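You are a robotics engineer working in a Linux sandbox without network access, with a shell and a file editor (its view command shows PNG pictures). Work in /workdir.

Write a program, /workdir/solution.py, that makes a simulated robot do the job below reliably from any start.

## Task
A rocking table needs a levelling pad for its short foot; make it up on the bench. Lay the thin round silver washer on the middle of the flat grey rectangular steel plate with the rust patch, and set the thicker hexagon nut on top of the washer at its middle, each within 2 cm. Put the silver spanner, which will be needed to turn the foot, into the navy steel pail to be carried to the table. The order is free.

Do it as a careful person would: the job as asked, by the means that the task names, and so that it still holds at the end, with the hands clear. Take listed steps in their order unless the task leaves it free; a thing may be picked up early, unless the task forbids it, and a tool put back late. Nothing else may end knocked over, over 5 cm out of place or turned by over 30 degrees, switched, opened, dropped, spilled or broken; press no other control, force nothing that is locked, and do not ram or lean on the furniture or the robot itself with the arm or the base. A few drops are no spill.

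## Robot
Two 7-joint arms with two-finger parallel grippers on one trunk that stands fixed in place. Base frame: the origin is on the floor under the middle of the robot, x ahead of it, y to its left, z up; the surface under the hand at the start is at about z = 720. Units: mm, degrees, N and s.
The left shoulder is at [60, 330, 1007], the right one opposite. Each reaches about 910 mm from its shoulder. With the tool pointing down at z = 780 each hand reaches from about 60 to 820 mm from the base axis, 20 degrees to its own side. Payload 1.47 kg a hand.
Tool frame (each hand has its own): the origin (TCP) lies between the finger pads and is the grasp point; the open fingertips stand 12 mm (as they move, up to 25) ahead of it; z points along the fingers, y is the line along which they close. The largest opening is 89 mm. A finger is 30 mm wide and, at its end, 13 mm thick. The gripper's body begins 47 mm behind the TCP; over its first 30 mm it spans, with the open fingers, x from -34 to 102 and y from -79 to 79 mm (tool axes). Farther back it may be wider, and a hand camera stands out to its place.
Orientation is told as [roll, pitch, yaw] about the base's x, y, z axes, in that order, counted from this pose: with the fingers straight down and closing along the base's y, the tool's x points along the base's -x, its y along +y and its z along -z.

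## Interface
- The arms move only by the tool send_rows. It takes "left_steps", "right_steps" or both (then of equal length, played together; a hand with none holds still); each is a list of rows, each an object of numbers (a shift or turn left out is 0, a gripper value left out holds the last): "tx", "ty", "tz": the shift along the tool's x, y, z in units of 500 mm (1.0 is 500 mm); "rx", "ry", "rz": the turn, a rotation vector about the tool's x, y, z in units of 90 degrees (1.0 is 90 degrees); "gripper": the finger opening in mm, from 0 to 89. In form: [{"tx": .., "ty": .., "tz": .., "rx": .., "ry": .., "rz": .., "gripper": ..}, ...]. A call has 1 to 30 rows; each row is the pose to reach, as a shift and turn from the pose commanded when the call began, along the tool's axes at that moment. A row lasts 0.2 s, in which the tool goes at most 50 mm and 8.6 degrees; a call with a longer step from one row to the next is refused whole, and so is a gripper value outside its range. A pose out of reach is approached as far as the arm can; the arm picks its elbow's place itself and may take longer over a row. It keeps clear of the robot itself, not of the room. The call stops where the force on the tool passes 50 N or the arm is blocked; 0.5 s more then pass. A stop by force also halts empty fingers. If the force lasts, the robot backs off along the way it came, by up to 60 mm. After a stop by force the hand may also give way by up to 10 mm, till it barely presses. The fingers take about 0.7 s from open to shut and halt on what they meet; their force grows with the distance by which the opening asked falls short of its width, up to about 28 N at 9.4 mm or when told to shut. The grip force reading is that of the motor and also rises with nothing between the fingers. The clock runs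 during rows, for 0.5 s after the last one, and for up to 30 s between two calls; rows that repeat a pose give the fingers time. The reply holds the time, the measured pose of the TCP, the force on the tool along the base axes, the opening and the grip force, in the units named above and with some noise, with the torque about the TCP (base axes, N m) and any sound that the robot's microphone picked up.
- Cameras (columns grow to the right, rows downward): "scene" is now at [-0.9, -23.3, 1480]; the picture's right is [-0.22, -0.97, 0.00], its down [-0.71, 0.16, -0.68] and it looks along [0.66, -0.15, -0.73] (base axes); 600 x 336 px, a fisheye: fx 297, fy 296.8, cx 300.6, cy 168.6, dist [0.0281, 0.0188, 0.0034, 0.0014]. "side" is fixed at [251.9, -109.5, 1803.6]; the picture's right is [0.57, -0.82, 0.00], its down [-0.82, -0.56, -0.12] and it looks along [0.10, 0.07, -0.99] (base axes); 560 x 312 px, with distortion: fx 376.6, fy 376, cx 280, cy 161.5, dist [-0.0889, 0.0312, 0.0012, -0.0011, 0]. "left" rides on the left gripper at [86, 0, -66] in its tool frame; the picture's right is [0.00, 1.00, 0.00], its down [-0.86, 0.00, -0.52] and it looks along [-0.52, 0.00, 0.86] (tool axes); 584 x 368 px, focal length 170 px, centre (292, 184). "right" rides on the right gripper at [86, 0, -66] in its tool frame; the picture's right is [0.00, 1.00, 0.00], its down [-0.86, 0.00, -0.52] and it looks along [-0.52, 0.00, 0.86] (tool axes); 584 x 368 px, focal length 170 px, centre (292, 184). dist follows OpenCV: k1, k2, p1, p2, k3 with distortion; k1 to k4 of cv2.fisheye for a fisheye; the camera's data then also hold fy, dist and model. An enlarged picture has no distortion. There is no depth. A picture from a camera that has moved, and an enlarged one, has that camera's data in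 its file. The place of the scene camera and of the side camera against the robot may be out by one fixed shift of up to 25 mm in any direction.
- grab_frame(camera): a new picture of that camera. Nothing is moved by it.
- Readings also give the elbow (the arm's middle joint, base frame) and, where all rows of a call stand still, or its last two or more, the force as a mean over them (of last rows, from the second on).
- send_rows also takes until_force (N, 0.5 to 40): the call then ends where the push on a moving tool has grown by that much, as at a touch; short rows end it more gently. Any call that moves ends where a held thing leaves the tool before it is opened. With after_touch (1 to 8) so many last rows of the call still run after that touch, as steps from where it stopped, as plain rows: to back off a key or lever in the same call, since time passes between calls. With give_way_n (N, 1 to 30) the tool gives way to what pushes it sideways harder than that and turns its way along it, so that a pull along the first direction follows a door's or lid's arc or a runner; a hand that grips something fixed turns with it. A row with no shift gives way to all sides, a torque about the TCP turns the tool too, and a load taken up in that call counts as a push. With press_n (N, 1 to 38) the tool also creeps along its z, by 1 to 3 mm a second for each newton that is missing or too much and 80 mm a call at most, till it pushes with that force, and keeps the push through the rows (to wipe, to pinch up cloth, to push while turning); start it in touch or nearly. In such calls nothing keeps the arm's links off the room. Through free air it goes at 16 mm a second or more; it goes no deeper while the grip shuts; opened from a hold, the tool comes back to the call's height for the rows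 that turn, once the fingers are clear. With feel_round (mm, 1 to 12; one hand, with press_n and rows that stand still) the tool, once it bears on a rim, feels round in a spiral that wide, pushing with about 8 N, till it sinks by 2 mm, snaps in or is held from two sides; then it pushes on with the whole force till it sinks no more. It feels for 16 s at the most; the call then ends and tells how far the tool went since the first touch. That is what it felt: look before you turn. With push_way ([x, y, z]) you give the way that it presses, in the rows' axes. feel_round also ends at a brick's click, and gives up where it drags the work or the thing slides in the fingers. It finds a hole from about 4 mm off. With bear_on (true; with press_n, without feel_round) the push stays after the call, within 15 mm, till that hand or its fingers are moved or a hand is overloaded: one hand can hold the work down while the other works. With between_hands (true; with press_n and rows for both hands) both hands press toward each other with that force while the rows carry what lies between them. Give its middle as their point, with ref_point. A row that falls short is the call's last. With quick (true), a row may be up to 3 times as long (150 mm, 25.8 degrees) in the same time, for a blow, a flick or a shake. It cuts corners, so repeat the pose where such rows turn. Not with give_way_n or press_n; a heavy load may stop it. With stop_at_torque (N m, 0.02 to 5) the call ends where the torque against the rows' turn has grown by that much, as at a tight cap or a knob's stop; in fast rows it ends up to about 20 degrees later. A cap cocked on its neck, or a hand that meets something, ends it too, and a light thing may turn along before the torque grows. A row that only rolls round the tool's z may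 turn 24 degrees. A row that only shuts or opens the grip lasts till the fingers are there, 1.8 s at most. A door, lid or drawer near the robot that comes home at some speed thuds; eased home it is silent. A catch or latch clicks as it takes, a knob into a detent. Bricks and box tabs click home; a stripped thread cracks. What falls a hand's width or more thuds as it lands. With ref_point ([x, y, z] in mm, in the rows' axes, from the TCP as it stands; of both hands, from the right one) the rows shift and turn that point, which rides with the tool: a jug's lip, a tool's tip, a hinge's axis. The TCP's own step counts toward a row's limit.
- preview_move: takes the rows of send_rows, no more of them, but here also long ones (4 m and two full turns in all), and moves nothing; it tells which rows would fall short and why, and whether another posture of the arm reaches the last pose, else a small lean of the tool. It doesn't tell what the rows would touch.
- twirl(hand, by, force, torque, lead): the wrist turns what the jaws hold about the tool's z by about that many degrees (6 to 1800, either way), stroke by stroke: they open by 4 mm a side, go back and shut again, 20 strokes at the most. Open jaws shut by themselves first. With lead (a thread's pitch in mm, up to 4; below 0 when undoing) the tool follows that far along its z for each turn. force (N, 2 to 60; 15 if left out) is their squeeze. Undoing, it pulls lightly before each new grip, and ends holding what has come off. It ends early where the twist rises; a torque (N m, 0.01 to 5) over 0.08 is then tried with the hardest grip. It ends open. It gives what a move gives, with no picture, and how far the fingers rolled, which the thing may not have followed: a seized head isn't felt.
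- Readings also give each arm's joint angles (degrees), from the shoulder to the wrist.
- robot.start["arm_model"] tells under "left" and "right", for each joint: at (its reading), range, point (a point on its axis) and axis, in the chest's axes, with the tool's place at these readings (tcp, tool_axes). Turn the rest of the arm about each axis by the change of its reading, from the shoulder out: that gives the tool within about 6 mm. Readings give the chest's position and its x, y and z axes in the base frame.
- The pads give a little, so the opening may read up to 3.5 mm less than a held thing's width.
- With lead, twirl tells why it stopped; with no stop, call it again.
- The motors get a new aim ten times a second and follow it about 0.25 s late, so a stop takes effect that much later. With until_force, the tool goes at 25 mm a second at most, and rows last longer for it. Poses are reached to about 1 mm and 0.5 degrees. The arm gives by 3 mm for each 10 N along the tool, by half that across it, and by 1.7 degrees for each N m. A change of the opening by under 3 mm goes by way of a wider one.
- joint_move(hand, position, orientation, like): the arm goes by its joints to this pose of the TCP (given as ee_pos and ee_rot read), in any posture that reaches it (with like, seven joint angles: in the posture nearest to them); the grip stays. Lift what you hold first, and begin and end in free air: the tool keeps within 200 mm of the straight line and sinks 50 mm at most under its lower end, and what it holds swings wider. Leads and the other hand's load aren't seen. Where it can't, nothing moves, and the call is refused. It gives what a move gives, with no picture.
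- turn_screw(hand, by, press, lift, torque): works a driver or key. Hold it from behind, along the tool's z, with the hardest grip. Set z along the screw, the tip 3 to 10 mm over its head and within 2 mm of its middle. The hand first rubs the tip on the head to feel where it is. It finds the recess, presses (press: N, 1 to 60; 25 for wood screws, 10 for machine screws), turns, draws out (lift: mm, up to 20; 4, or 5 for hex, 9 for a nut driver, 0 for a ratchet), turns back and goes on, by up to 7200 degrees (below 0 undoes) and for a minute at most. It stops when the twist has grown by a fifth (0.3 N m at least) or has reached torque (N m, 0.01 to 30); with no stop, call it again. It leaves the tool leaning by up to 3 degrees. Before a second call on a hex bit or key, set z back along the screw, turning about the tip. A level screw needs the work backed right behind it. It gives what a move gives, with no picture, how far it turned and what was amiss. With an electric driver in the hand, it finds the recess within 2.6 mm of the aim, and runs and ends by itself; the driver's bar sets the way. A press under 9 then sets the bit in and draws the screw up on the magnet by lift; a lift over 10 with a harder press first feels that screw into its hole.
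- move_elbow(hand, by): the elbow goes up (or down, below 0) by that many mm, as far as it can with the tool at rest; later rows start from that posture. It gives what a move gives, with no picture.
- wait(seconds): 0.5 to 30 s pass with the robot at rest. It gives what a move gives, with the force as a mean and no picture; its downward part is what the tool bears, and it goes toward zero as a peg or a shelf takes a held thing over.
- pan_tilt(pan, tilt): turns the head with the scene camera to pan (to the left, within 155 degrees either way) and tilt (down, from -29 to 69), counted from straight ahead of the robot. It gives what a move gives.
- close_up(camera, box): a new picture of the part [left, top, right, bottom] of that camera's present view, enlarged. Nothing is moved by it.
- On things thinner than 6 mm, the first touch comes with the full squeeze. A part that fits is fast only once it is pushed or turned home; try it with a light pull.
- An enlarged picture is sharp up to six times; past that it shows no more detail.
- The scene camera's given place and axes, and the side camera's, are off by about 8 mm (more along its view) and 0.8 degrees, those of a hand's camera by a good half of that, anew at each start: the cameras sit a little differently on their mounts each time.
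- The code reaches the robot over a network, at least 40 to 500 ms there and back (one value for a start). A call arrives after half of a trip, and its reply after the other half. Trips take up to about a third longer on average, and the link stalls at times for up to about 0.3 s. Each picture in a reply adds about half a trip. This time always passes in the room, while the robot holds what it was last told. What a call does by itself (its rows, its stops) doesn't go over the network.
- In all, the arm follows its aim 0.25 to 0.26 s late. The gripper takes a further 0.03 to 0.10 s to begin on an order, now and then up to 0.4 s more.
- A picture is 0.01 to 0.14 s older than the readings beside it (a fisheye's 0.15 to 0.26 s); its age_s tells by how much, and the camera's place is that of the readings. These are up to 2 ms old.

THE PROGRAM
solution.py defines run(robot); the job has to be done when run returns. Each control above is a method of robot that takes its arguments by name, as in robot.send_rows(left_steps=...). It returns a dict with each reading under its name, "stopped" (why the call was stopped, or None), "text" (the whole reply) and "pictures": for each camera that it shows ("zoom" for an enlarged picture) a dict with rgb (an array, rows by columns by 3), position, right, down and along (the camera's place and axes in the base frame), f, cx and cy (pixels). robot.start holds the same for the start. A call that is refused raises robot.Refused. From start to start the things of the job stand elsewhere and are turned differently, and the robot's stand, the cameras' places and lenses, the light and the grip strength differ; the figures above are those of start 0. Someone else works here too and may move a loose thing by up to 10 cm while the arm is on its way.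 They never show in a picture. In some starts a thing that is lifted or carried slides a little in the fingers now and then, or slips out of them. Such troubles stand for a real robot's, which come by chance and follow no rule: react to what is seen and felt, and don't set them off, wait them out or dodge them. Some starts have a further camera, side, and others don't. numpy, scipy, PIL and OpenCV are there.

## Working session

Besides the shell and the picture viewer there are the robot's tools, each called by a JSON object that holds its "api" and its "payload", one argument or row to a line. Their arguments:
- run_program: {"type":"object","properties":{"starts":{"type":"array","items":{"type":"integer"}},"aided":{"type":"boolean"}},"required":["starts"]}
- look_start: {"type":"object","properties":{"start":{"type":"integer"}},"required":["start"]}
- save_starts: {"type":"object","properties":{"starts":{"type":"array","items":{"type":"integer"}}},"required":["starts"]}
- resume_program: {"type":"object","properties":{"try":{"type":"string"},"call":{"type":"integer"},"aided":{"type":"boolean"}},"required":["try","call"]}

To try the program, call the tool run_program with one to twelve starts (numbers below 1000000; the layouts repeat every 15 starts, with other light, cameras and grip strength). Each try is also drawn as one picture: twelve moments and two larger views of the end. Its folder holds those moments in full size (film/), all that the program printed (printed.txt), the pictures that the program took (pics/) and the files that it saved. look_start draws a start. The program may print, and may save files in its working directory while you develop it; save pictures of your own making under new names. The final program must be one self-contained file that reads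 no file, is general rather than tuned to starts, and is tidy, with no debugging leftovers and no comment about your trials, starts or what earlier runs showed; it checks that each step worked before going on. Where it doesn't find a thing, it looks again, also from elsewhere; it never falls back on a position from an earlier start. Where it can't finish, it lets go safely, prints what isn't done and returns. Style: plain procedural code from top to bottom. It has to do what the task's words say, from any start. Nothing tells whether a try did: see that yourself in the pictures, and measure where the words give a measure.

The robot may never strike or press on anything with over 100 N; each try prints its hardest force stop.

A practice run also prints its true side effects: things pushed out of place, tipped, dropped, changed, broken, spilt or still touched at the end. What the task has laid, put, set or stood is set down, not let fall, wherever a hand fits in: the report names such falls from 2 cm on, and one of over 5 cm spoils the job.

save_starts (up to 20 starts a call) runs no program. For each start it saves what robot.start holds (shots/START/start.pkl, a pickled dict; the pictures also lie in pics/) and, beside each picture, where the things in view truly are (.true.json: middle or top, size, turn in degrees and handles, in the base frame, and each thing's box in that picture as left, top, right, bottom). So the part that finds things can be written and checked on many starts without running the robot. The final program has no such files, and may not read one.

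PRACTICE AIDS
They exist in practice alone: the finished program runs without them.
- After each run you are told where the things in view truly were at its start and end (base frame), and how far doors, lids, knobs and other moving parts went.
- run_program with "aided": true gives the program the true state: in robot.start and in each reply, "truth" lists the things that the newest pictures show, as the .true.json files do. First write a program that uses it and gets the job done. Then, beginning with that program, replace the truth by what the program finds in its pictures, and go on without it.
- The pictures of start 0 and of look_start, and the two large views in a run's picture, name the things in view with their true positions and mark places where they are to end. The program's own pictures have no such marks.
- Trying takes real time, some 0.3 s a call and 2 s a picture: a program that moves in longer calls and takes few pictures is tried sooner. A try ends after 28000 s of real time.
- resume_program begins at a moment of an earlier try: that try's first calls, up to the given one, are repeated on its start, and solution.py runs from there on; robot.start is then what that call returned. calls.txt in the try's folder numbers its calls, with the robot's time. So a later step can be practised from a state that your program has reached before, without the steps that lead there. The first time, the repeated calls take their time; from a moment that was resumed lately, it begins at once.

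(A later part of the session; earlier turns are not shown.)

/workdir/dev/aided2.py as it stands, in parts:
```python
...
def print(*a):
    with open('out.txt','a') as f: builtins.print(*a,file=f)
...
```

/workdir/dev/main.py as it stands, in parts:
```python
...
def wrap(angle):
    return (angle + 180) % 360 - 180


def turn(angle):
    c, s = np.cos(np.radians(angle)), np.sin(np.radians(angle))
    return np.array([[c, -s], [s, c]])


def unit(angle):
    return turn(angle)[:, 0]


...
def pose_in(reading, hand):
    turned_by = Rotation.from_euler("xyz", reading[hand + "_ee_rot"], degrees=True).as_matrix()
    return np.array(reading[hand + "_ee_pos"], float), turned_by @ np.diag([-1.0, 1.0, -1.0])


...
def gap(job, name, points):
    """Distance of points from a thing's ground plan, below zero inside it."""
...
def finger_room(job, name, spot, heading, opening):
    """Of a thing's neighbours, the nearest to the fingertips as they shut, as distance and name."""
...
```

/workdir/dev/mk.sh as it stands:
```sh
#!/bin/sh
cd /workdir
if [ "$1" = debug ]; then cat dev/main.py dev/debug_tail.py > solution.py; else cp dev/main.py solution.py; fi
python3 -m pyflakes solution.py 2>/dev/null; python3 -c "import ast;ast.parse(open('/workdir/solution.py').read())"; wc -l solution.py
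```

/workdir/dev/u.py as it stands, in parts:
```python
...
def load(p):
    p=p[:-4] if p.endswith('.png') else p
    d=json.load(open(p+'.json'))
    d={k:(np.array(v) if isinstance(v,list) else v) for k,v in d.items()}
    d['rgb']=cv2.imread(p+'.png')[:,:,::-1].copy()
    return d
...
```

{"api": "run_program", "payload": {
  "starts": [0,1,2,4,14,6,7,11,16,19],
  "aided": true
}}

```text
start 0: the program ran to its end; ended at 305 s after 137 calls; force stops 0; side effects: none; picture: runs/053_start0/film.png
truly, at the start (base frame, mm): washer middle [351.0, 204.0, 721.0], turned 10.0 degrees; steel hanger plate middle [388.0, 15.0, 722.0], turned -35.0 degrees; nut middle [278.0, 15.0, 724.0], turned 176.0 degrees; spanner middle [302.0, -127.0, 724.0], turned 8.0 degrees; navy steel pail middle [620.0, -181.0, 795.0], turned -7.0 degrees
truly, at the end (base frame, mm): washer middle [351.0, 204.0, 721.0], turned 10.0 degrees; steel hanger plate middle [388.0, 15.0, 722.0], turned -35.0 degrees; nut middle [278.0, 15.0, 724.0], turned 176.0 degrees; spanner middle [620.0, -180.0, 728.0], turned 16.0 degrees; navy steel pail middle [620.0, -181.0, 795.0], turned -7.0 degrees
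pushed to [ 489. -184.] angle 271 from hub 131 t 181.5
stowed True

start 1: the program ran to its end; ended at 306 s after 159 calls; force stops 0; side effects: none; picture: runs/053_start1/film.png
truly, at the start (base frame, mm): washer middle [399.0, 180.0, 721.0], turned -7.0 degrees; steel hanger plate middle [475.0, 127.0, 722.0], turned -118.0 degrees; nut middle [339.0, -17.0, 724.0], turned 22.0 degrees; spanner middle [385.0, -204.0, 724.0], turned -79.0 degrees; navy steel pail middle [659.0, -185.0, 795.0], turned -72.0 degrees
truly, at the end (base frame, mm): washer middle [399.0, 180.0, 721.0], turned -7.0 degrees; steel hanger plate middle [475.0, 127.0, 722.0], turned -118.0 degrees; nut middle [339.0, -17.0, 724.0], turned 22.0 degrees; spanner middle [658.0, -183.0, 728.0], turned 14.0 degrees; navy steel pail middle [659.0, -185.0, 795.0], turned -72.0 degrees
At 166 s: setup the right hand stopped in row 4 (right hand): the held thing left the tool; the commanded pose is now the measured one.
At 201 s: setup the right hand stopped in row 11 (right hand): the held thing left the tool; the commanded pose is now the measured one.
At 241 s: setup the right hand stopped in row 9 (right hand): the held thing left the tool; the commanded pose is now the measured one.
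stowed True

start 2: the program ran to its end; ended at 291 s after 132 calls; force stops 0; side effects: none; picture: runs/053_start2/film.png
truly, at the start (base frame, mm): washer middle [401.0, 227.0, 721.0], turned 73.0 degrees; steel hanger plate middle [479.0, 123.0, 722.0], turned 176.0 degrees; nut middle [368.0, 63.0, 724.0], turned 15.0 degrees; spanner middle [328.0, -261.0, 724.0], turned -11.0 degrees; navy steel pail middle [433.0, -81.0, 795.0], turned -165.0 degrees; chrome heat shield middle [625.0, 235.0, 728.0], turned -76.0 degrees
truly, at the end (base frame, mm): washer middle [401.0, 227.0, 721.0], turned 73.0 degrees; steel hanger plate middle [479.0, 123.0, 722.0], turned 176.0 degrees; nut middle [368.0, 63.0, 724.0], turned 15.0 degrees; spanner middle [432.0, -80.0, 728.0], turned 35.0 degrees; navy steel pail middle [433.0, -81.0, 795.0], turned -165.0 degrees; chrome heat shield middle [625.0, 235.0, 728.0], turned -76.0 degrees
pushed to [ 315. -299.] angle 323 from hub 246 t 228.5
stowed True

start 4: the program ran to its end; ended at 355 s after 139 calls; force stops 0; side effects: none; picture: runs/053_start4/film.png
truly, at the start (base frame, mm): washer middle [435.0, 169.0, 721.0], turned 175.0 degrees; steel hanger plate middle [539.0, 84.0, 722.0], turned 21.0 degrees; nut middle [336.0, 71.0, 724.0], turned 77.0 degrees; spanner middle [384.0, -310.0, 724.0], turned -99.0 degrees; navy steel pail middle [545.0, -163.0, 795.0], turned 80.0 degrees
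truly, at the end (base frame, mm): washer middle [435.0, 169.0, 721.0], turned 175.0 degrees; steel hanger plate middle [539.0, 84.0, 722.0], turned 21.0 degrees; nut middle [336.0, 71.0, 724.0], turned 77.0 degrees; spanner middle [544.0, -162.0, 728.0], turned 20.0 degrees; navy steel pail middle [545.0, -163.0, 795.0], turned 80.0 degrees
pushed to [ 411. -236.] angle 123 from hub 152 t 199.1
stowed True

start 14: the program ran to its end; ended at 257 s after 118 calls; force stops 0; side effects: none; picture: runs/053_start14/film.png
truly, at the start (base frame, mm): washer middle [324.0, 125.0, 721.0], turned -83.0 degrees; steel hanger plate middle [468.0, 63.0, 722.0], turned 85.0 degrees; nut middle [271.0, 47.0, 724.0], turned -64.0 degrees; spanner middle [291.0, -168.0, 724.0], turned 137.0 degrees; navy steel pail middle [521.0, -148.0, 795.0], turned -43.0 degrees
truly, at the end (base frame, mm): washer middle [324.0, 125.0, 721.0], turned -83.0 degrees; steel hanger plate middle [468.0, 63.0, 722.0], turned 85.0 degrees; nut middle [271.0, 47.0, 724.0], turned -64.0 degrees; spanner middle [521.0, -147.0, 728.0], turned 23.0 degrees; navy steel pail middle [521.0, -148.0, 795.0], turned -43.0 degrees; chrome heat shield middle [625.0, 235.0, 728.0], turned -76.0 degrees
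pushed to [ 378. -123.] angle 262 from hub 145 t 169.0
stowed True

start 6: the program ran to its end; ended at 232 s after 109 calls; force stops 0; side effects: none; picture: runs/053_start6/film.png
truly, at the start (base frame, mm): washer middle [356.0, 198.0, 721.0], turned 72.0 degrees; steel hanger plate middle [410.0, 126.0, 722.0], turned 6.0 degrees; nut middle [306.0, 32.0, 724.0], turned 53.0 degrees; spanner middle [305.0, -196.0, 724.0], turned 178.0 degrees; navy steel pail middle [602.0, -133.0, 795.0], turned -145.0 degrees
truly, at the end (base frame, mm): washer middle [356.0, 198.0, 721.0], turned 72.0 degrees; steel hanger plate middle [410.0, 126.0, 722.0], turned 6.0 degrees; nut middle [306.0, 32.0, 724.0], turned 53.0 degrees; spanner middle [602.0, -132.0, 728.0], turned 21.0 degrees; navy steel pail middle [602.0, -133.0, 795.0], turned -145.0 degrees; chrome heat shield middle [625.0, 285.0, 728.0], turned -76.0 degrees
shoved spanner to [ 254. -295.] angle 99 from hub 198 wanted 192 t 165.2
stowed True

start 7: the program ran to its end; ended at 274 s after 121 calls; force stops 0; side effects: none; picture: runs/053_start7/film.png
truly, at the start (base frame, mm): washer middle [334.0, 109.0, 721.0], turned 126.0 degrees; steel hanger plate middle [389.0, -17.0, 722.0], turned -97.0 degrees; nut middle [233.0, 56.0, 724.0], turned 122.0 degrees; spanner middle [298.0, -208.0, 724.0], turned 57.0 degrees; navy steel pail middle [616.0, -76.0, 795.0], turned 87.0 degrees; exhaust paint lid middle [625.0, 105.0, 722.0], turned -90.0 degrees; chrome heat shield middle [625.0, 235.0, 728.0], turned -76.0 degrees
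truly, at the end (base frame, mm): washer middle [334.0, 109.0, 721.0], turned 126.0 degrees; steel hanger plate middle [389.0, -17.0, 722.0], turned -97.0 degrees; nut middle [233.0, 56.0, 724.0], turned 122.0 degrees; spanner middle [616.0, -74.0, 728.0], turned 25.0 degrees; navy steel pail middle [616.0, -76.0, 795.0], turned 87.0 degrees; chrome heat shield middle [625.0, 235.0, 728.0], turned -76.0 degrees
shoved spanner to [ 270. -324.] angle 311 from hub 211 wanted 190 t 192.8
stowed True

start 11: the program ran to its end; ended at 310 s after 127 calls; force stops 0; side effects: none; picture: runs/053_start11/film.png
truly, at the start (base frame, mm): washer middle [264.0, 133.0, 721.0], turned 104.0 degrees; steel hanger plate middle [418.0, 63.0, 722.0], turned -36.0 degrees; nut middle [225.0, 6.0, 724.0], turned 102.0 degrees; spanner middle [276.0, -291.0, 724.0], turned 93.0 degrees; navy steel pail middle [473.0, -181.0, 795.0], turned 83.0 degrees
truly, at the end (base frame, mm): washer middle [264.0, 133.0, 721.0], turned 104.0 degrees; steel hanger plate middle [418.0, 63.0, 722.0], turned -36.0 degrees; nut middle [225.0, 6.0, 724.0], turned 102.0 degrees; spanner middle [472.0, -180.0, 728.0], turned 21.0 degrees; navy steel pail middle [473.0, -181.0, 795.0], turned 83.0 degrees; chrome heat shield middle [625.0, 235.0, 728.0], turned -76.0 degrees
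shoved spanner to [ 248. -265.] angle 107 from hub 199 wanted 192 t 240.7
stowed True

start 16: the program ran to its end; ended at 395 s after 177 calls; force stops 0; side effects: none; picture: runs/053_start16/film.png
truly, at the start (base frame, mm): washer middle [399.0, 180.0, 721.0], turned -7.0 degrees; steel hanger plate middle [475.0, 127.0, 722.0], turned -118.0 degrees; nut middle [339.0, -17.0, 724.0], turned 22.0 degrees; spanner middle [385.0, -204.0, 724.0], turned -79.0 degrees; navy steel pail middle [659.0, -185.0, 795.0], turned -72.0 degrees
truly, at the end (base frame, mm): washer middle [399.0, 180.0, 721.0], turned -7.0 degrees; steel hanger plate middle [475.0, 127.0, 722.0], turned -118.0 degrees; nut middle [339.0, -17.0, 724.0], turned 22.0 degrees; spanner middle [660.0, -185.0, 728.0], turned 14.0 degrees; navy steel pail middle [659.0, -185.0, 795.0], turned -72.0 degrees
pushed to [ 531. -230.] angle 113 from hub 135 t 246.2
At 316 s: the right hand stopped in row 8 (right hand): the held thing left the tool; the commanded pose is now the measured one.
stowed True

start 19: the program ran to its end; ended at 336 s after 170 calls; force stops 0; side effects: none; picture: runs/053_start19/film.png
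truly, at the start (base frame, mm): washer middle [435.0, 169.0, 721.0], turned 175.0 degrees; steel hanger plate middle [539.0, 84.0, 722.0], turned 21.0 degrees; nut middle [336.0, 71.0, 724.0], turned 77.0 degrees; spanner middle [384.0, -310.0, 724.0], turned -99.0 degrees; navy steel pail middle [545.0, -163.0, 795.0], turned 80.0 degrees
truly, at the end (base frame, mm): washer middle [435.0, 169.0, 721.0], turned 175.0 degrees; steel hanger plate middle [539.0, 84.0, 722.0], turned 21.0 degrees; nut middle [336.0, 71.0, 724.0], turned 77.0 degrees; spanner middle [544.0, -162.0, 728.0], turned 20.0 degrees; navy steel pail middle [545.0, -163.0, 795.0], turned 80.0 degrees
At 138 s: setup the right hand stopped in row 1 (right hand): the held thing left the tool; the commanded pose is now the measured one.
pushed to [ 410. -236.] angle 121 from hub 152 t 214.6
At 270 s: the right hand stopped in row 8 (right hand): the held thing left the tool; the commanded pose is now the measured one.
stowed True
```

```bash
cd /workdir; cat > dev/q23.py <<'E'
import sys,glob,pickle,re; sys.path.insert(0,'dev')
import numpy as np, main as M
from tr import tru
rows=[]
for f in sorted(glob.glob('runs/*/debug.pkl')):
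    if int(f[5:8])<24: continue
    try: L=pickle.load(open(f,'rb'))
    except Exception: continue
    for i,c in enumerate(L['calls']):
        if c.get('stopped') and 'left the tool' in c['stopped']:
            prev=[m for m in L['matches'] if m['ncall']<=i and m['name'].startswith('held')]
            if not prev or prev[-1]['name']!='held spanner': continue
            h='left' if 'left_steps' in c['opts'] else 'right'
            p,ax=M.pose_in(c,h); hd=np.degrees(np.arctan2(ax[1,0],ax[0,0]))
            nxt=[m for m in L['matches'] if m['ncall']>i and m['name']=='spanner' and m['result'][0]>0.5]
            if not nxt: continue
            r=nxt[0]['result']; d=(r[1]-p[:2]-28*M.unit(hd))@M.turn(hd)
            rows.append((p[2]-745,d[0],d[1],M.wrap(r[2]-hd),r[0],f[5:-10],c['stack'][2:4]))
for r in sorted(rows): print('h %3.0f along %4.0f aside %4.0f turn %4.0f score %.2f'%r[:5],*r[5:])
E
python3 dev/q23.py
```

```text
h   7 along  -40 aside    3 turn   52 score 0.90 024_start8 ['move', '_shove']
h  12 along  -39 aside   -0 turn   39 score 0.91 026_start52 ['move', 'rise']
h  16 along  -79 aside  -42 turn   49 score 0.91 048_start2 ['move', 'rise']
h  24 along   -1 aside    0 turn    1 score 0.90 044_start403 ['move', 'pick']
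h  24 along   -0 aside   -0 turn    1 score 0.89 047_start1 ['move', 'pick']
h  24 along   -3 aside    2 turn    1 score 0.89 046_start7 ['move', 'pick']
h  24 along    2 aside    1 turn    2 score 0.89 026_start39 ['move', 'pick']
h  25 along   -3 aside    0 turn    1 score 0.90 053_start1 ['move', 'pick']
h  25 along   -1 aside    0 turn    1 score 0.81 046_start2 ['move', 'pick']
h  25 along    3 aside    2 turn    1 score 0.89 026_start42 ['move', 'pick']
h  26 along    5 aside  -23 turn   32 score 0.87 047_start13 ['move', 'go_low']
h  26 along   -0 aside    2 turn    1 score 0.89 044_start403 ['move', 'pick']
h 120 along   -5 aside  -12 turn   22 score 0.91 044_start402 ['move', 'rise']
h 124 along   -8 aside   -1 turn    2 score 0.84 047_start2 ['move', 'rise']
h 126 along   -1 aside    6 turn   -2 score 0.89 026_start42 ['move', 'rise']
h 127 along  -13 aside    4 turn  -13 score 0.91 046_start5 ['move', 'rise']
h 129 along   -9 aside    4 turn   -0 score 0.92 048_start7 ['move', 'rise']
h 132 along   -9 aside   -1 turn    0 score 0.84 047_start2 ['move', 'rise']
h 135 along  -11 aside    5 turn   -1 score 0.85 044_start407 ['move', 'rise']
h 136 along  -12 aside    5 turn   -3 score 0.92 053_start19 ['move', 'rise']
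h 143 along  -20 aside   -4 turn   -4 score 0.91 053_start16 ['move', 'rise']
h 149 along   -1 aside   -0 turn    3 score 0.90 044_start402 ['move', 'rise']
h 150 along  -16 aside    3 turn   -1 score 0.89 030_start200 ['move', 'rise']
h 154 along  -25 aside   -7 turn    5 score 0.78 044_start407 ['move', 'rise']
h 163 along  -21 aside    1 turn   -1 score 0.91 030_start20 ['move', 'rise']
h 190 along  -24 aside   -1 turn  -28 score 0.92 053_start1 ['move', 'fly']
h 190 along    3 aside    0 turn    2 score 0.92 053_start1 ['move', 'rise']
h 191 along    0 aside   -0 turn   -2 score 0.89 053_start19 ['move', 'fly']
h 250 along    2 aside    4 turn   -4 score 0.90 030_start109 ['move', 'rise']
h 269 along    5 aside  -10 turn   22 score 0.90 030_start109 ['move', 'rise']
h 272 along   -4 aside   -0 turn    5 score 0.89 044_start403 ['move', 'stow_spanner']
h 273 along  -87 aside   89 turn   -8 score 0.77 047_start13 ['move', 'stow_spanner']
```

```bash
cd /workdir; cat dev/main.py dev/scen_crowd.py dev/debug_tail.py > solution.py
```

```text
(no output)
```

{"api": "run_program", "payload": {
  "starts": [0,15,1,4,6,7,8,9,10,13,14],
  "aided": true
}}

```text
start 0: the program ran to its end; ended at 309 s after 164 calls; force stops 0; side effects: none; picture: runs/054_start0/film.png
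truly, at the start (base frame, mm): washer middle [351.0, 204.0, 721.0], turned 10.0 degrees; steel hanger plate middle [388.0, 15.0, 722.0], turned -35.0 degrees; nut middle [278.0, 15.0, 724.0], turned 176.0 degrees; spanner middle [302.0, -127.0, 724.0], turned 8.0 degrees; navy steel pail middle [620.0, -181.0, 795.0], turned -7.0 degrees
truly, at the end (base frame, mm): washer middle [387.0, 15.0, 726.0], turned 10.0 degrees; steel hanger plate middle [388.0, 15.0, 722.0], turned -35.0 degrees; nut middle [388.0, 14.0, 732.0], turned 176.0 degrees; spanner middle [620.0, -180.0, 728.0], turned 16.0 degrees; navy steel pail middle [620.0, -181.0, 795.0], turned -7.0 degrees
staged nut [-18. -19.] at 148.6
True 234.4 slides 2
The washer is 1 mm off the plate's middle, the nut 2 mm off the washer's.
True

start 15: the program ran to its end; ended at 351 s after 181 calls; force stops 0; side effects: none; picture: runs/054_start15/film.png
truly, at the start (base frame, mm): washer middle [351.0, 204.0, 721.0], turned 10.0 degrees; steel hanger plate middle [388.0, 15.0, 722.0], turned -35.0 degrees; nut middle [278.0, 15.0, 724.0], turned 176.0 degrees; spanner middle [302.0, -127.0, 724.0], turned 8.0 degrees; navy steel pail middle [620.0, -181.0, 795.0], turned -7.0 degrees
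truly, at the end (base frame, mm): washer middle [388.0, 14.0, 726.0], turned 8.0 degrees; steel hanger plate middle [388.0, 15.0, 722.0], turned -35.0 degrees; nut middle [390.0, 12.0, 732.0], turned 176.0 degrees; spanner middle [619.0, -180.0, 728.0], turned 16.0 degrees; navy steel pail middle [620.0, -181.0, 795.0], turned -7.0 degrees
staged nut [-29. -16.] at 159.0
True 235.1 slides 1
At 266 s: the left hand stopped in row 8 (left hand): the held thing left the tool; the commanded pose is now the measured one.
The washer is 1 mm off the plate's middle, the nut 3 mm off the washer's.
True

start 1: the program ran to its end; ended at 348 s after 192 calls; force stops 0; side effects: none; picture: runs/054_start1/film.png
truly, at the start (base frame, mm): washer middle [399.0, 180.0, 721.0], turned -7.0 degrees; steel hanger plate middle [475.0, 127.0, 722.0], turned -118.0 degrees; nut middle [339.0, -17.0, 724.0], turned 22.0 degrees; spanner middle [385.0, -204.0, 724.0], turned -79.0 degrees; navy steel pail middle [659.0, -185.0, 795.0], turned -72.0 degrees
truly, at the end (base frame, mm): washer middle [474.0, 127.0, 726.0], turned -7.0 degrees; steel hanger plate middle [475.0, 127.0, 722.0], turned -118.0 degrees; nut middle [475.0, 128.0, 732.0], turned 22.0 degrees; spanner middle [659.0, -184.0, 728.0], turned 14.0 degrees; navy steel pail middle [659.0, -185.0, 795.0], turned -72.0 degrees
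staged nut [-24. -17.] at 197.7
True 272.0 slides 1
The washer is 1 mm off the plate's middle, the nut 1 mm off the washer's.
True

start 4: the program ran to its end; ended at 350 s after 170 calls; force stops 0; side effects: none; picture: runs/054_start4/film.png
truly, at the start (base frame, mm): washer middle [435.0, 169.0, 721.0], turned 175.0 degrees; steel hanger plate middle [539.0, 84.0, 722.0], turned 21.0 degrees; nut middle [336.0, 71.0, 724.0], turned 77.0 degrees; spanner middle [384.0, -310.0, 724.0], turned -99.0 degrees; navy steel pail middle [545.0, -163.0, 795.0], turned 80.0 degrees
truly, at the end (base frame, mm): washer middle [539.0, 86.0, 726.0], turned -179.0 degrees; steel hanger plate middle [539.0, 84.0, 722.0], turned 21.0 degrees; nut middle [539.0, 84.0, 732.0], turned 78.0 degrees; spanner middle [544.0, -162.0, 728.0], turned 20.0 degrees; navy steel pail middle [545.0, -163.0, 795.0], turned 80.0 degrees
staged nut [-44.  19.] at 168.0
True 247.0 slides 1
The washer is 2 mm off the plate's middle, the nut 1 mm off the washer's.
True

start 6: the program ran to its end; ended at 396 s after 197 calls; force stops 0; side effects: none; picture: runs/054_start6/film.png
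truly, at the start (base frame, mm): washer middle [356.0, 198.0, 721.0], turned 72.0 degrees; steel hanger plate middle [410.0, 126.0, 722.0], turned 6.0 degrees; nut middle [306.0, 32.0, 724.0], turned 53.0 degrees; spanner middle [305.0, -196.0, 724.0], turned 178.0 degrees; navy steel pail middle [602.0, -133.0, 795.0], turned -145.0 degrees
truly, at the end (base frame, mm): washer middle [408.0, 125.0, 726.0], turned 74.0 degrees; steel hanger plate middle [410.0, 126.0, 722.0], turned 6.0 degrees; nut middle [408.0, 125.0, 732.0], turned 53.0 degrees; spanner middle [602.0, -132.0, 728.0], turned 21.0 degrees; navy steel pail middle [602.0, -133.0, 795.0], turned -145.0 degrees; chrome heat shield middle [625.0, 285.0, 728.0], turned -76.0 degrees
staged nut [-28.  -1.] at 166.8
At 241 s: the fingers do not get round the spanner.
True 315.9 slides 2
The washer is 2 mm off the plate's middle, the nut 1 mm off the washer's.
True

start 7: the program ran to its end; ended at 573 s after 263 calls; force stops 0; side effects: none; picture: runs/054_start7/film.png
truly, at the start (base frame, mm): washer middle [334.0, 109.0, 721.0], turned 126.0 degrees; steel hanger plate middle [389.0, -17.0, 722.0], turned -97.0 degrees; nut middle [233.0, 56.0, 724.0], turned 122.0 degrees; spanner middle [298.0, -208.0, 724.0], turned 57.0 degrees; navy steel pail middle [616.0, -76.0, 795.0], turned 87.0 degrees; exhaust paint lid middle [625.0, 105.0, 722.0], turned -90.0 degrees; chrome heat shield middle [625.0, 235.0, 728.0], turned -76.0 degrees
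truly, at the end (base frame, mm): washer middle [389.0, -17.0, 726.0], turned 116.0 degrees; steel hanger plate middle [389.0, -17.0, 722.0], turned -97.0 degrees; nut middle [389.0, -16.0, 732.0], turned 123.0 degrees; spanner middle [616.0, -74.0, 728.0], turned 26.0 degrees; navy steel pail middle [616.0, -76.0, 795.0], turned 87.0 degrees; chrome heat shield middle [625.0, 235.0, 728.0], turned -76.0 degrees
At 167 s: staging: the right hand stopped in row 9 (right hand): the held thing left the tool; the commanded pose is now the measured one.
staged plate [-28.  44.] at 235.1
At 357 s: the right hand stopped in row 10 (right hand): the held thing left the tool; the commanded pose is now the measured one.
True 481.5 slides 4
The washer is 1 mm off the plate's middle, the nut 1 mm off the washer's.
True

start 8: the program ran to its end; ended at 317 s after 188 calls; force stops 0; side effects: none; picture: runs/054_start8/film.png
truly, at the start (base frame, mm): washer middle [397.0, 240.0, 721.0], turned -24.0 degrees; steel hanger plate middle [471.0, 35.0, 722.0], turned 50.0 degrees; nut middle [258.0, 90.0, 724.0], turned 105.0 degrees; spanner middle [296.0, -140.0, 724.0], turned 150.0 degrees; navy steel pail middle [644.0, -184.0, 795.0], turned -84.0 degrees
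truly, at the end (base frame, mm): washer middle [473.0, 33.0, 726.0], turned -25.0 degrees; steel hanger plate middle [471.0, 35.0, 722.0], turned 50.0 degrees; nut middle [474.0, 33.0, 732.0], turned 105.0 degrees; spanner middle [644.0, -181.0, 728.0], turned 15.0 degrees; navy steel pail middle [644.0, -184.0, 795.0], turned -84.0 degrees; chrome heat shield middle [625.0, 235.0, 728.0], turned -76.0 degrees
staged plate [-6. 46.] at 177.3
True 241.3 slides 1
The washer is 3 mm off the plate's middle, the nut 0 mm off the washer's.
True

start 9: the program ran to its end; ended at 392 s after 225 calls; force stops 0; side effects: none; picture: runs/054_start9/film.png
truly, at the start (base frame, mm): washer middle [376.0, 130.0, 721.0], turned -64.0 degrees; steel hanger plate middle [530.0, 105.0, 722.0], turned -115.0 degrees; nut middle [345.0, 59.0, 724.0], turned 111.0 degrees; spanner middle [418.0, -26.0, 724.0], turned 169.0 degrees; navy steel pail middle [694.0, -97.0, 795.0], turned -91.0 degrees; chrome heat shield middle [675.0, 235.0, 728.0], turned -76.0 degrees
truly, at the end (base frame, mm): washer middle [530.0, 104.0, 726.0], turned -64.0 degrees; steel hanger plate middle [530.0, 105.0, 722.0], turned -115.0 degrees; nut middle [530.0, 104.0, 732.0], turned 112.0 degrees; spanner middle [694.0, -97.0, 728.0], turned 21.0 degrees; navy steel pail middle [694.0, -97.0, 795.0], turned -91.0 degrees
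staged nut [-29. -17.] at 216.0
At 240 s: the fingers did not get hold of the spanner.
True 317.7 slides 1
The washer is 1 mm off the plate's middle, the nut 0 mm off the washer's.
True

start 10: the program ran to its end; ended at 321 s after 187 calls; force stops 0; side effects: none; picture: runs/054_start10/film.png
truly, at the start (base frame, mm): washer middle [425.0, 214.0, 721.0], turned -136.0 degrees; steel hanger plate middle [559.0, 117.0, 722.0], turned 74.0 degrees; nut middle [390.0, 188.0, 724.0], turned 35.0 degrees; spanner middle [327.0, -167.0, 724.0], turned 157.0 degrees; navy steel pail middle [680.0, -208.0, 795.0], turned -101.0 degrees
truly, at the end (base frame, mm): washer middle [559.0, 117.0, 726.0], turned -137.0 degrees; steel hanger plate middle [559.0, 117.0, 722.0], turned 74.0 degrees; nut middle [561.0, 116.0, 732.0], turned 36.0 degrees; spanner middle [679.0, -208.0, 728.0], turned 12.0 degrees; navy steel pail middle [680.0, -208.0, 795.0], turned -101.0 degrees
staged plate [-76.   1.] at 176.9
True 248.9 slides 1
The washer is 0 mm off the plate's middle, the nut 2 mm off the washer's.
True

start 13: the program ran to its end; ended at 345 s after 174 calls; force stops 0; side effects: none; picture: runs/054_start13/film.png
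truly, at the start (base frame, mm): washer middle [326.0, 254.0, 721.0], turned -126.0 degrees; steel hanger plate middle [415.0, 203.0, 722.0], turned 101.0 degrees; nut middle [263.0, 72.0, 724.0], turned 10.0 degrees; spanner middle [325.0, -40.0, 724.0], turned 108.0 degrees; navy steel pail middle [623.0, -205.0, 795.0], turned -7.0 degrees
truly, at the end (base frame, mm): washer middle [414.0, 202.0, 726.0], turned -130.0 degrees; steel hanger plate middle [415.0, 203.0, 722.0], turned 101.0 degrees; nut middle [416.0, 202.0, 732.0], turned 10.0 degrees; spanner middle [623.0, -205.0, 728.0], turned 13.0 degrees; navy steel pail middle [623.0, -205.0, 795.0], turned -7.0 degrees; chrome heat shield middle [625.0, 235.0, 728.0], turned -76.0 degrees
staged nut [7. 3.] at 162.9
True 256.6 slides 1
The washer is 1 mm off the plate's middle, the nut 2 mm off the washer's.
True

start 14: the program ran to its end; ended at 329 s after 180 calls; force stops 0; side effects: none; picture: runs/054_start14/film.png
truly, at the start (base frame, mm): washer middle [324.0, 125.0, 721.0], turned -83.0 degrees; steel hanger plate middle [468.0, 63.0, 722.0], turned 85.0 degrees; nut middle [271.0, 47.0, 724.0], turned -64.0 degrees; spanner middle [291.0, -168.0, 724.0], turned 137.0 degrees; navy steel pail middle [521.0, -148.0, 795.0], turned -43.0 degrees
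truly, at the end (base frame, mm): washer middle [467.0, 63.0, 726.0], turned -73.0 degrees; steel hanger plate middle [468.0, 63.0, 722.0], turned 85.0 degrees; nut middle [469.0, 61.0, 732.0], turned -33.0 degrees; spanner middle [519.0, -148.0, 728.0], turned 22.0 degrees; navy steel pail middle [521.0, -148.0, 795.0], turned -43.0 degrees; chrome heat shield middle [625.0, 235.0, 728.0], turned -76.0 degrees
staged washer [-32.   0.] at 187.0
True 255.1 slides 1
The washer is 0 mm off the plate's middle, the nut 3 mm off the washer's.
True
```

```bash
cd /workdir; dev/mk.sh; sed -n 1,52p solution.py; sed -n 462,548p solution.py; sed -n 668,745p solution.py
```

```text
1020 solution.py
"""Put the spanner into the pail, and stack washer and nut on the middle of the plate.

Units are mm, degrees and N in the base frame. The fingers always point straight
down; a hand's heading is the direction of its tool x axis, where its camera sits.
A step that does not work raises RuntimeError and is tried again from a fresh look.
"""
import cv2
import numpy as np
from scipy.optimize import least_squares
from scipy.spatial.transform import Rotation

BENCH = 720.0
SAFE_X = 295.0          # nothing is slid nearer to the robot, where the bench ends
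TRAVEL = 935.0          # the fingers clear the pail's rim at this height
HIGH = 1015.0           # here even a dangling spanner clears it
HOVER = 50.0            # the fingers stop this far above a thing for a last look
SLIDE = 50.0            # how far the spanner is slid where the hand has no room to grip it
SIDE = {"left": 1, "right": -1}
SHOULDER = {"left": np.array([60.0, 330.0]), "right": np.array([60.0, -330.0])}
PARKING = {"left": np.array([320.0, 380.0]), "right": np.array([320.0, -380.0])}
PLAIN_POSTURE = [0, -20, 0, 110, 0, 90, 0]
REACH = (210.0, 690.0)  # distance from the shoulder at which a hand works on the bench
FOLDED = 187.0          # nearer to the shoulder the arm cannot fold
WORK_AREA = np.array([[130.0, -600.0], [820.0, 500.0]])
PLATE_THICKNESS, WASHER_THICKNESS, PAIL_FLOOR = 5.0, 2.5, 4.0
HAND_MIDDLE = 28.0      # hand and camera fit best into a pail whose middle is this far ahead of the TCP

# Ground plans, as a rectangle's half length and half width and a rounding about it.
PLAN = {"washer": (0, 0, 12), "nut": (0, 0, 9.5), "plate": (49, 24, 11),
        "spanner": (73, 0, 15), "pail": (0, 0, 100)}

# The hand's body, knuckles and camera seen from above, in the tool frame.
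HAND_PLAN = np.array([(x, side * y) for side in (1, -1) for x, y in (
    (-52, 0), (-50, 14), (-45, 27), (-36, 50), (0, 67), (36, 50), (75, 16), (110, 16))])

# opening: on the approach; closing: the openings asked for, one after the other;
# held: widths that mean a good grip; press: how far the tool goes on from the touch;
# lift: how far it is raised to be carried off; every: the step between headings that suit it;
# ahead: where the thing's middle may lie along the tool's x, the best place first.
# The thin washer needs a light grip. The spanner is held off its middle, so that the
# camera too fits into the pail, and on the ring's side, where its shaft does not taper.
GRIP = {
    "washer": dict(opening=36, closing=(32, 28, 24, 20), held=(21.8, 26), press=1.0,
                   lift=30, every=10, ahead=(0, 4, -4, 7, -7)),
    "nut": dict(opening=29, closing=(24, 20, 16, 12, 7), held=(13.5, 20), press=-2.0,
                lift=14, every=60, ahead=(0, 4, -4, 8, -8)),
    "spanner": dict(opening=28, closing=(22, 18, 14, 10, 6, 0), held=(9, 19), press=0.5,
                    lift=25, every=360, ahead=(HAND_MIDDLE,)),
}


# ---------------------------------------------------------------- plane geometry

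def hand_for(*places):
    """The hand that best reaches all these places."""
    return min(SIDE, key=lambda hand: max(distance(xy, SHOULDER[hand]) for xy in places))


def pose_cost(job, hand, xy, heading):
    """How badly a low pose suits the wrist, the arm's reach and the pail's nearness."""
    twist = abs(wrap(heading - outward(hand, xy)))
    span, room = distance(xy, SHOULDER[hand]), pail_gap(job, xy, heading)
    return (0.2 * twist + 30 * max(0, twist - 150) + 5 * max(0, REACH[0] - span, span - REACH[1])
            + 0.5 * max(0, 35 - room) ** 2 + 1000 * (room < 4))


def tried_in_vain(job, name, xy):
    """The headings of the grips of a thing, or of the slides, that left it at this place."""
    return [heading for other, place, heading in job["missed"]
            if other == name and distance(place, xy) < 8]


def finger_room(job, name, spot, heading, opening):
    """Of a thing's neighbours, the nearest to the fingertips as they shut, as distance and name."""
    across = np.linspace(min(GRIP[name]["held"][0], opening) / 2, opening / 2 + 10, 4)
    tips = np.array([(x, side * y) for x in (-15, -7, 0, 7, 15) for y in across for side in (1, -1)])
    beneath = supports(job, name, job["places"][name][0])
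    return min((gap(job, other, spot + tips @ turn(heading).T).min(), other)
               for other in PLAN if other != name and other not in beneath)


def plan_grip(job, hand, name):
    """TCP place and heading for gripping a thing, with the fingers clear of its neighbours."""
    xy, angle = job["places"][name]
    grip, plans = GRIP[name], []
    for heading in angle + np.arange(0, 360, grip["every"]):
        for ahead in grip["ahead"]:
            spot = xy - ahead * unit(heading)
            room, _ = finger_room(job, name, spot, heading, grip["opening"])
            repeats = sum(abs(wrap(2 * (tried - heading))) < 50 for tried in tried_in_vain(job, name, xy))
            cost = (pose_cost(job, hand, spot, heading) + 40 * max(0, 3 - room)
                    + 3 * abs(ahead - grip["ahead"][0]) + 40 * repeats)
            plans.append((cost, spot, heading))
    return min(plans, key=lambda plan: plan[0])[1:]


def spanner_lacks_room(job, hand, spot, heading):
    """After misses a neighbour gets a wider berth, as it may not lie quite where it was seen."""
    room, _ = finger_room(job, "spanner", spot, heading, GRIP["spanner"]["opening"])
    misses = tried_in_vain(job, "spanner", job["places"]["spanner"][0])
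    return (pail_gap(job, spot, heading) < 10 or distance(spot, SHOULDER[hand]) < FOLDED + 8
            or room < 3 + 15 * len(misses))


def press_cost(job, hand, xy):
    """How badly a place suits the shut fingers, by the nearness of shoulder, pail and neighbours."""
    room, _ = finger_room(job, "spanner", xy, job["places"]["spanner"][1], 4)
    return 20 * (max(0, FOLDED + 15 - distance(xy, SHOULDER[hand]))
                 + max(0, 58 - gap(job, "pail", xy)) + max(0, 8 - room) / 2)


def slide_cost(job, hand, spot, heading, away):
    """How badly a slide of the spanner suits: by the grip after it, what it shoves and the edge."""
    xy, angle = job["places"]["spanner"]
    shift, line = SLIDE * unit(away), xy + np.outer(np.linspace(-75, 75, 21), unit(angle))
    swept = line + np.linspace(0, 1, 9)[:, None, None] * shift
    shoving = sum(max(0, min(15, gap(job, other, line).min()) - gap(job, other, swept).min())
                  for other in PLAN if other != "spanner")
    room, _ = finger_room(job, "spanner", spot + 0.8 * shift, heading, GRIP["spanner"]["opening"])
    repeats = sum(abs(wrap(tried - away)) < 70 for tried in tried_in_vain(job, "slide", xy))
    return (pose_cost(job, hand, spot + shift, heading) + 5 * max(0, 25 - room) + 20 * shoving
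            + 80 * max(0, min(xy[0], SAFE_X) - xy[0] - shift[0]) + 400 * repeats)


def plan_slide(job, hand, spot, heading):
    """Where to press on the spanner and which way to slide it, to make room for this grip."""
    xy, angle = job["places"]["spanner"]
    start = min((xy + turn(angle) @ (along, aside) for along in range(-75, 76, 5)
                 for aside in range(-10, 11, 5)),
                key=lambda at: np.abs((at - xy) @ turn(angle)) @ (1, 3) + press_cost(job, hand, at))
    away = min(range(0, 360, 15), key=lambda way: slide_cost(job, hand, spot, heading, way)
               + press_cost(job, hand, start + SLIDE * unit(way)))
    return start, away


def go_low(job, hand, xy, z, heading, opening=None):
    """Go to a pose near the bench: straight if the pail leaves room, else over its rim."""
    require(pail_gap(job, xy, heading) > 2, "the pail leaves no room for the hand")
    require(distance(xy, SHOULDER[hand]) > FOLDED, f"the {hand} arm cannot fold so far")
def measure_mount(job, hand, middle):
    """How a hand's camera sits on its mount, from three views of the bench about a middle."""
    side, pictures = SIDE[hand], []
    for (dx, dy), z, heading in (((0, 0), 1000, 180), ((-20, 70), 950, -100), ((0, -50), 960, -10)):
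        fly(job, hand, middle + (dx, dy * side), z, heading * side, 89)
        pictures.append(job["robot"].close_up(camera=hand, box=[117, 5, 467, 225])["pictures"]["zoom"])
    mount, agreeing = fit_mount(pictures, middle)
    require(agreeing >= 60, f"the {hand} camera's views of the bench do not agree")
    return mount


# ---------------------------------------------------------------- handling

def between_fingers(job, hand, name, ahead, floor):
    """How far ahead of the TCP a thing's middle lies, or None if it is not seen there."""
    here, _, heading = stance(job, hand)
    seen = look(job, hand, "held " + name, here + ahead * unit(heading), 12, floor, heading=heading)
    if not seen:
        return None
    ahead, aside = (seen[0] - here) @ turn(heading)
    return ahead if abs(aside) < 6 else None


def slide_spanner(job, hand, start, away):
    """Slide the spanner a little way over the bench, under the tips of the shut fingers."""
    xy, angle = job["places"]["spanner"]
    end = start + SLIDE * unit(away)
    heading = min(away + np.arange(0, 360, 10),
                  key=lambda way: pose_cost(job, hand, start, way) + pose_cost(job, hand, end, way)
                  + 40 * max(0, 3 - finger_room(job, "spanner", start, way, 4)[0]))
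    z = BENCH + SHAPE["spanner"]["top"] + tip_ahead(4)
    job["missed"].append(("slide", xy, away))
    go_low(job, hand, start, z + HOVER, heading, 4)
    require(feel_down(job, hand, start, z) < 14, "the fingertips met something above the spanner")
    follow(job, hand, way_to(job, hand, end, stance(job, hand)[1], heading, 4), press_n=7)
    job["places"]["spanner"] = (xy + end - start, angle)


def reach_round(job, hand, name, spot, heading):
    """Stand the open fingers round a thing and tell how far ahead it lies; None if it has moved.

    Close views are shaded and cut short, so they are overruled for a thing
    that is seen from above at the same place again and again.
    """
    xy = job["places"][name][0]
    opening, floor = GRIP[name]["opening"], floor_under(job, name, xy)
    z, planned = floor + tip_ahead(opening), (xy - spot) @ unit(heading)
    settled = len(tried_in_vain(job, name, xy)) >= 2
    go_low(job, hand, spot, z + HOVER, heading, opening)
    job["missed"].append((name, xy, heading))
    seen = track(job, hand, name, xy, "faint")
    along, aside = (seen[0] - xy) @ turn(heading) if seen else (np.inf, np.inf)
    if abs(along) < 7 and abs(aside) < 4:
        spot = spot + aside * unit(heading + 90)
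    elif not settled:
        return None
    above = feel_down(job, hand, spot, z)
    ahead = between_fingers(job, hand, name, planned, floor)
    if ahead is None or abs(ahead - planned) > 6:
        if not settled:
            return None
        ahead = planned
    require(above < 8, f"the fingers met something beside the {name}")
    return ahead


def approach(job, name, goal):
    """Get the fingers of a hand that also reaches the goal round a thing, making room if need be."""
    for _ in range(5):
        hand = hand_for(job["places"][name][0], goal)
        if hand != hand_for(find(job, name, hand), goal):
            continue
        spot, heading = plan_grip(job, hand, name)
        if name == "spanner" and spanner_lacks_room(job, hand, spot, heading):
            slide_spanner(job, hand, *plan_slide(job, hand, spot, heading))
            continue
        ahead = reach_round(job, hand, name, spot, heading)
        if ahead is not None:
```

```bash
cd /workdir; python3 - <<'E'
p='dev/main.py'; s=open(p).read()
s=s.replace('''    """Of a thing's neighbours, the nearest to the fingertips as they shut, as distance and name."""''','''    """How near a thing's neighbours come to the fingertips as they shut."""''')
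s=s.replace('''    return min((gap(job, other, spot + tips @ turn(heading).T).min(), other)
''','''    return min(gap(job, other, spot + tips @ turn(heading).T).min()
''')
s=s.replace('room, _ = finger_room','room = finger_room')
s=s.replace('finger_room(job, "spanner", start, way, 4)[0]))','finger_room(job, "spanner", start, way, 4)))')
s=s.replace('''SAFE_X = 295.0          # nothing is slid nearer to the robot, where the bench ends
''','')
s=s.replace('''SIDE = {"left": 1''','''SAFE_X = 295.0          # it is not slid nearer to the robot than this, where the bench ends
SIDE = {"left": 1''',1)
s=s.replace('''    """After misses a neighbour gets a wider berth, as it may not lie quite where it was seen."""
''','''    """True if pail, shoulder or a neighbour is in this grip's way; each miss widens the berth."""
''')
open(p,'w').write(s)
E
grep -n "finger_room" dev/main.py; python3 dev/t_slide.py; dev/mk.sh; cp dev/main.py dev/main_v9.py; awk 'length>106{print FILENAME": "FNR": "length}' solution.py; md5sum solution.py
```

```text
482:def finger_room(job, name, spot, heading, opening):
498:            room = finger_room(job, name, spot, heading, grip["opening"])
508:    room = finger_room(job, "spanner", spot, heading, GRIP["spanner"]["opening"])
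516:    room = finger_room(job, "spanner", xy, job["places"]["spanner"][1], 4)
528:    room = finger_room(job, "spanner", spot + 0.8 * shift, heading, GRIP["spanner"]["opening"])
697:                  + 40 * max(0, 3 - finger_room(job, "spanner", start, way, 4)))
676 [591  67  14   2   2] 0 16.01523470878601
[[  11.    4.    0.    0.  229. -297.  300.  277. -411.]
 [  11.    4.    0.    0.  261. -337.   17.  284. -376.]]
1020 solution.py
f6bc26ebb89314501c5c861f606af28e  solution.py
```

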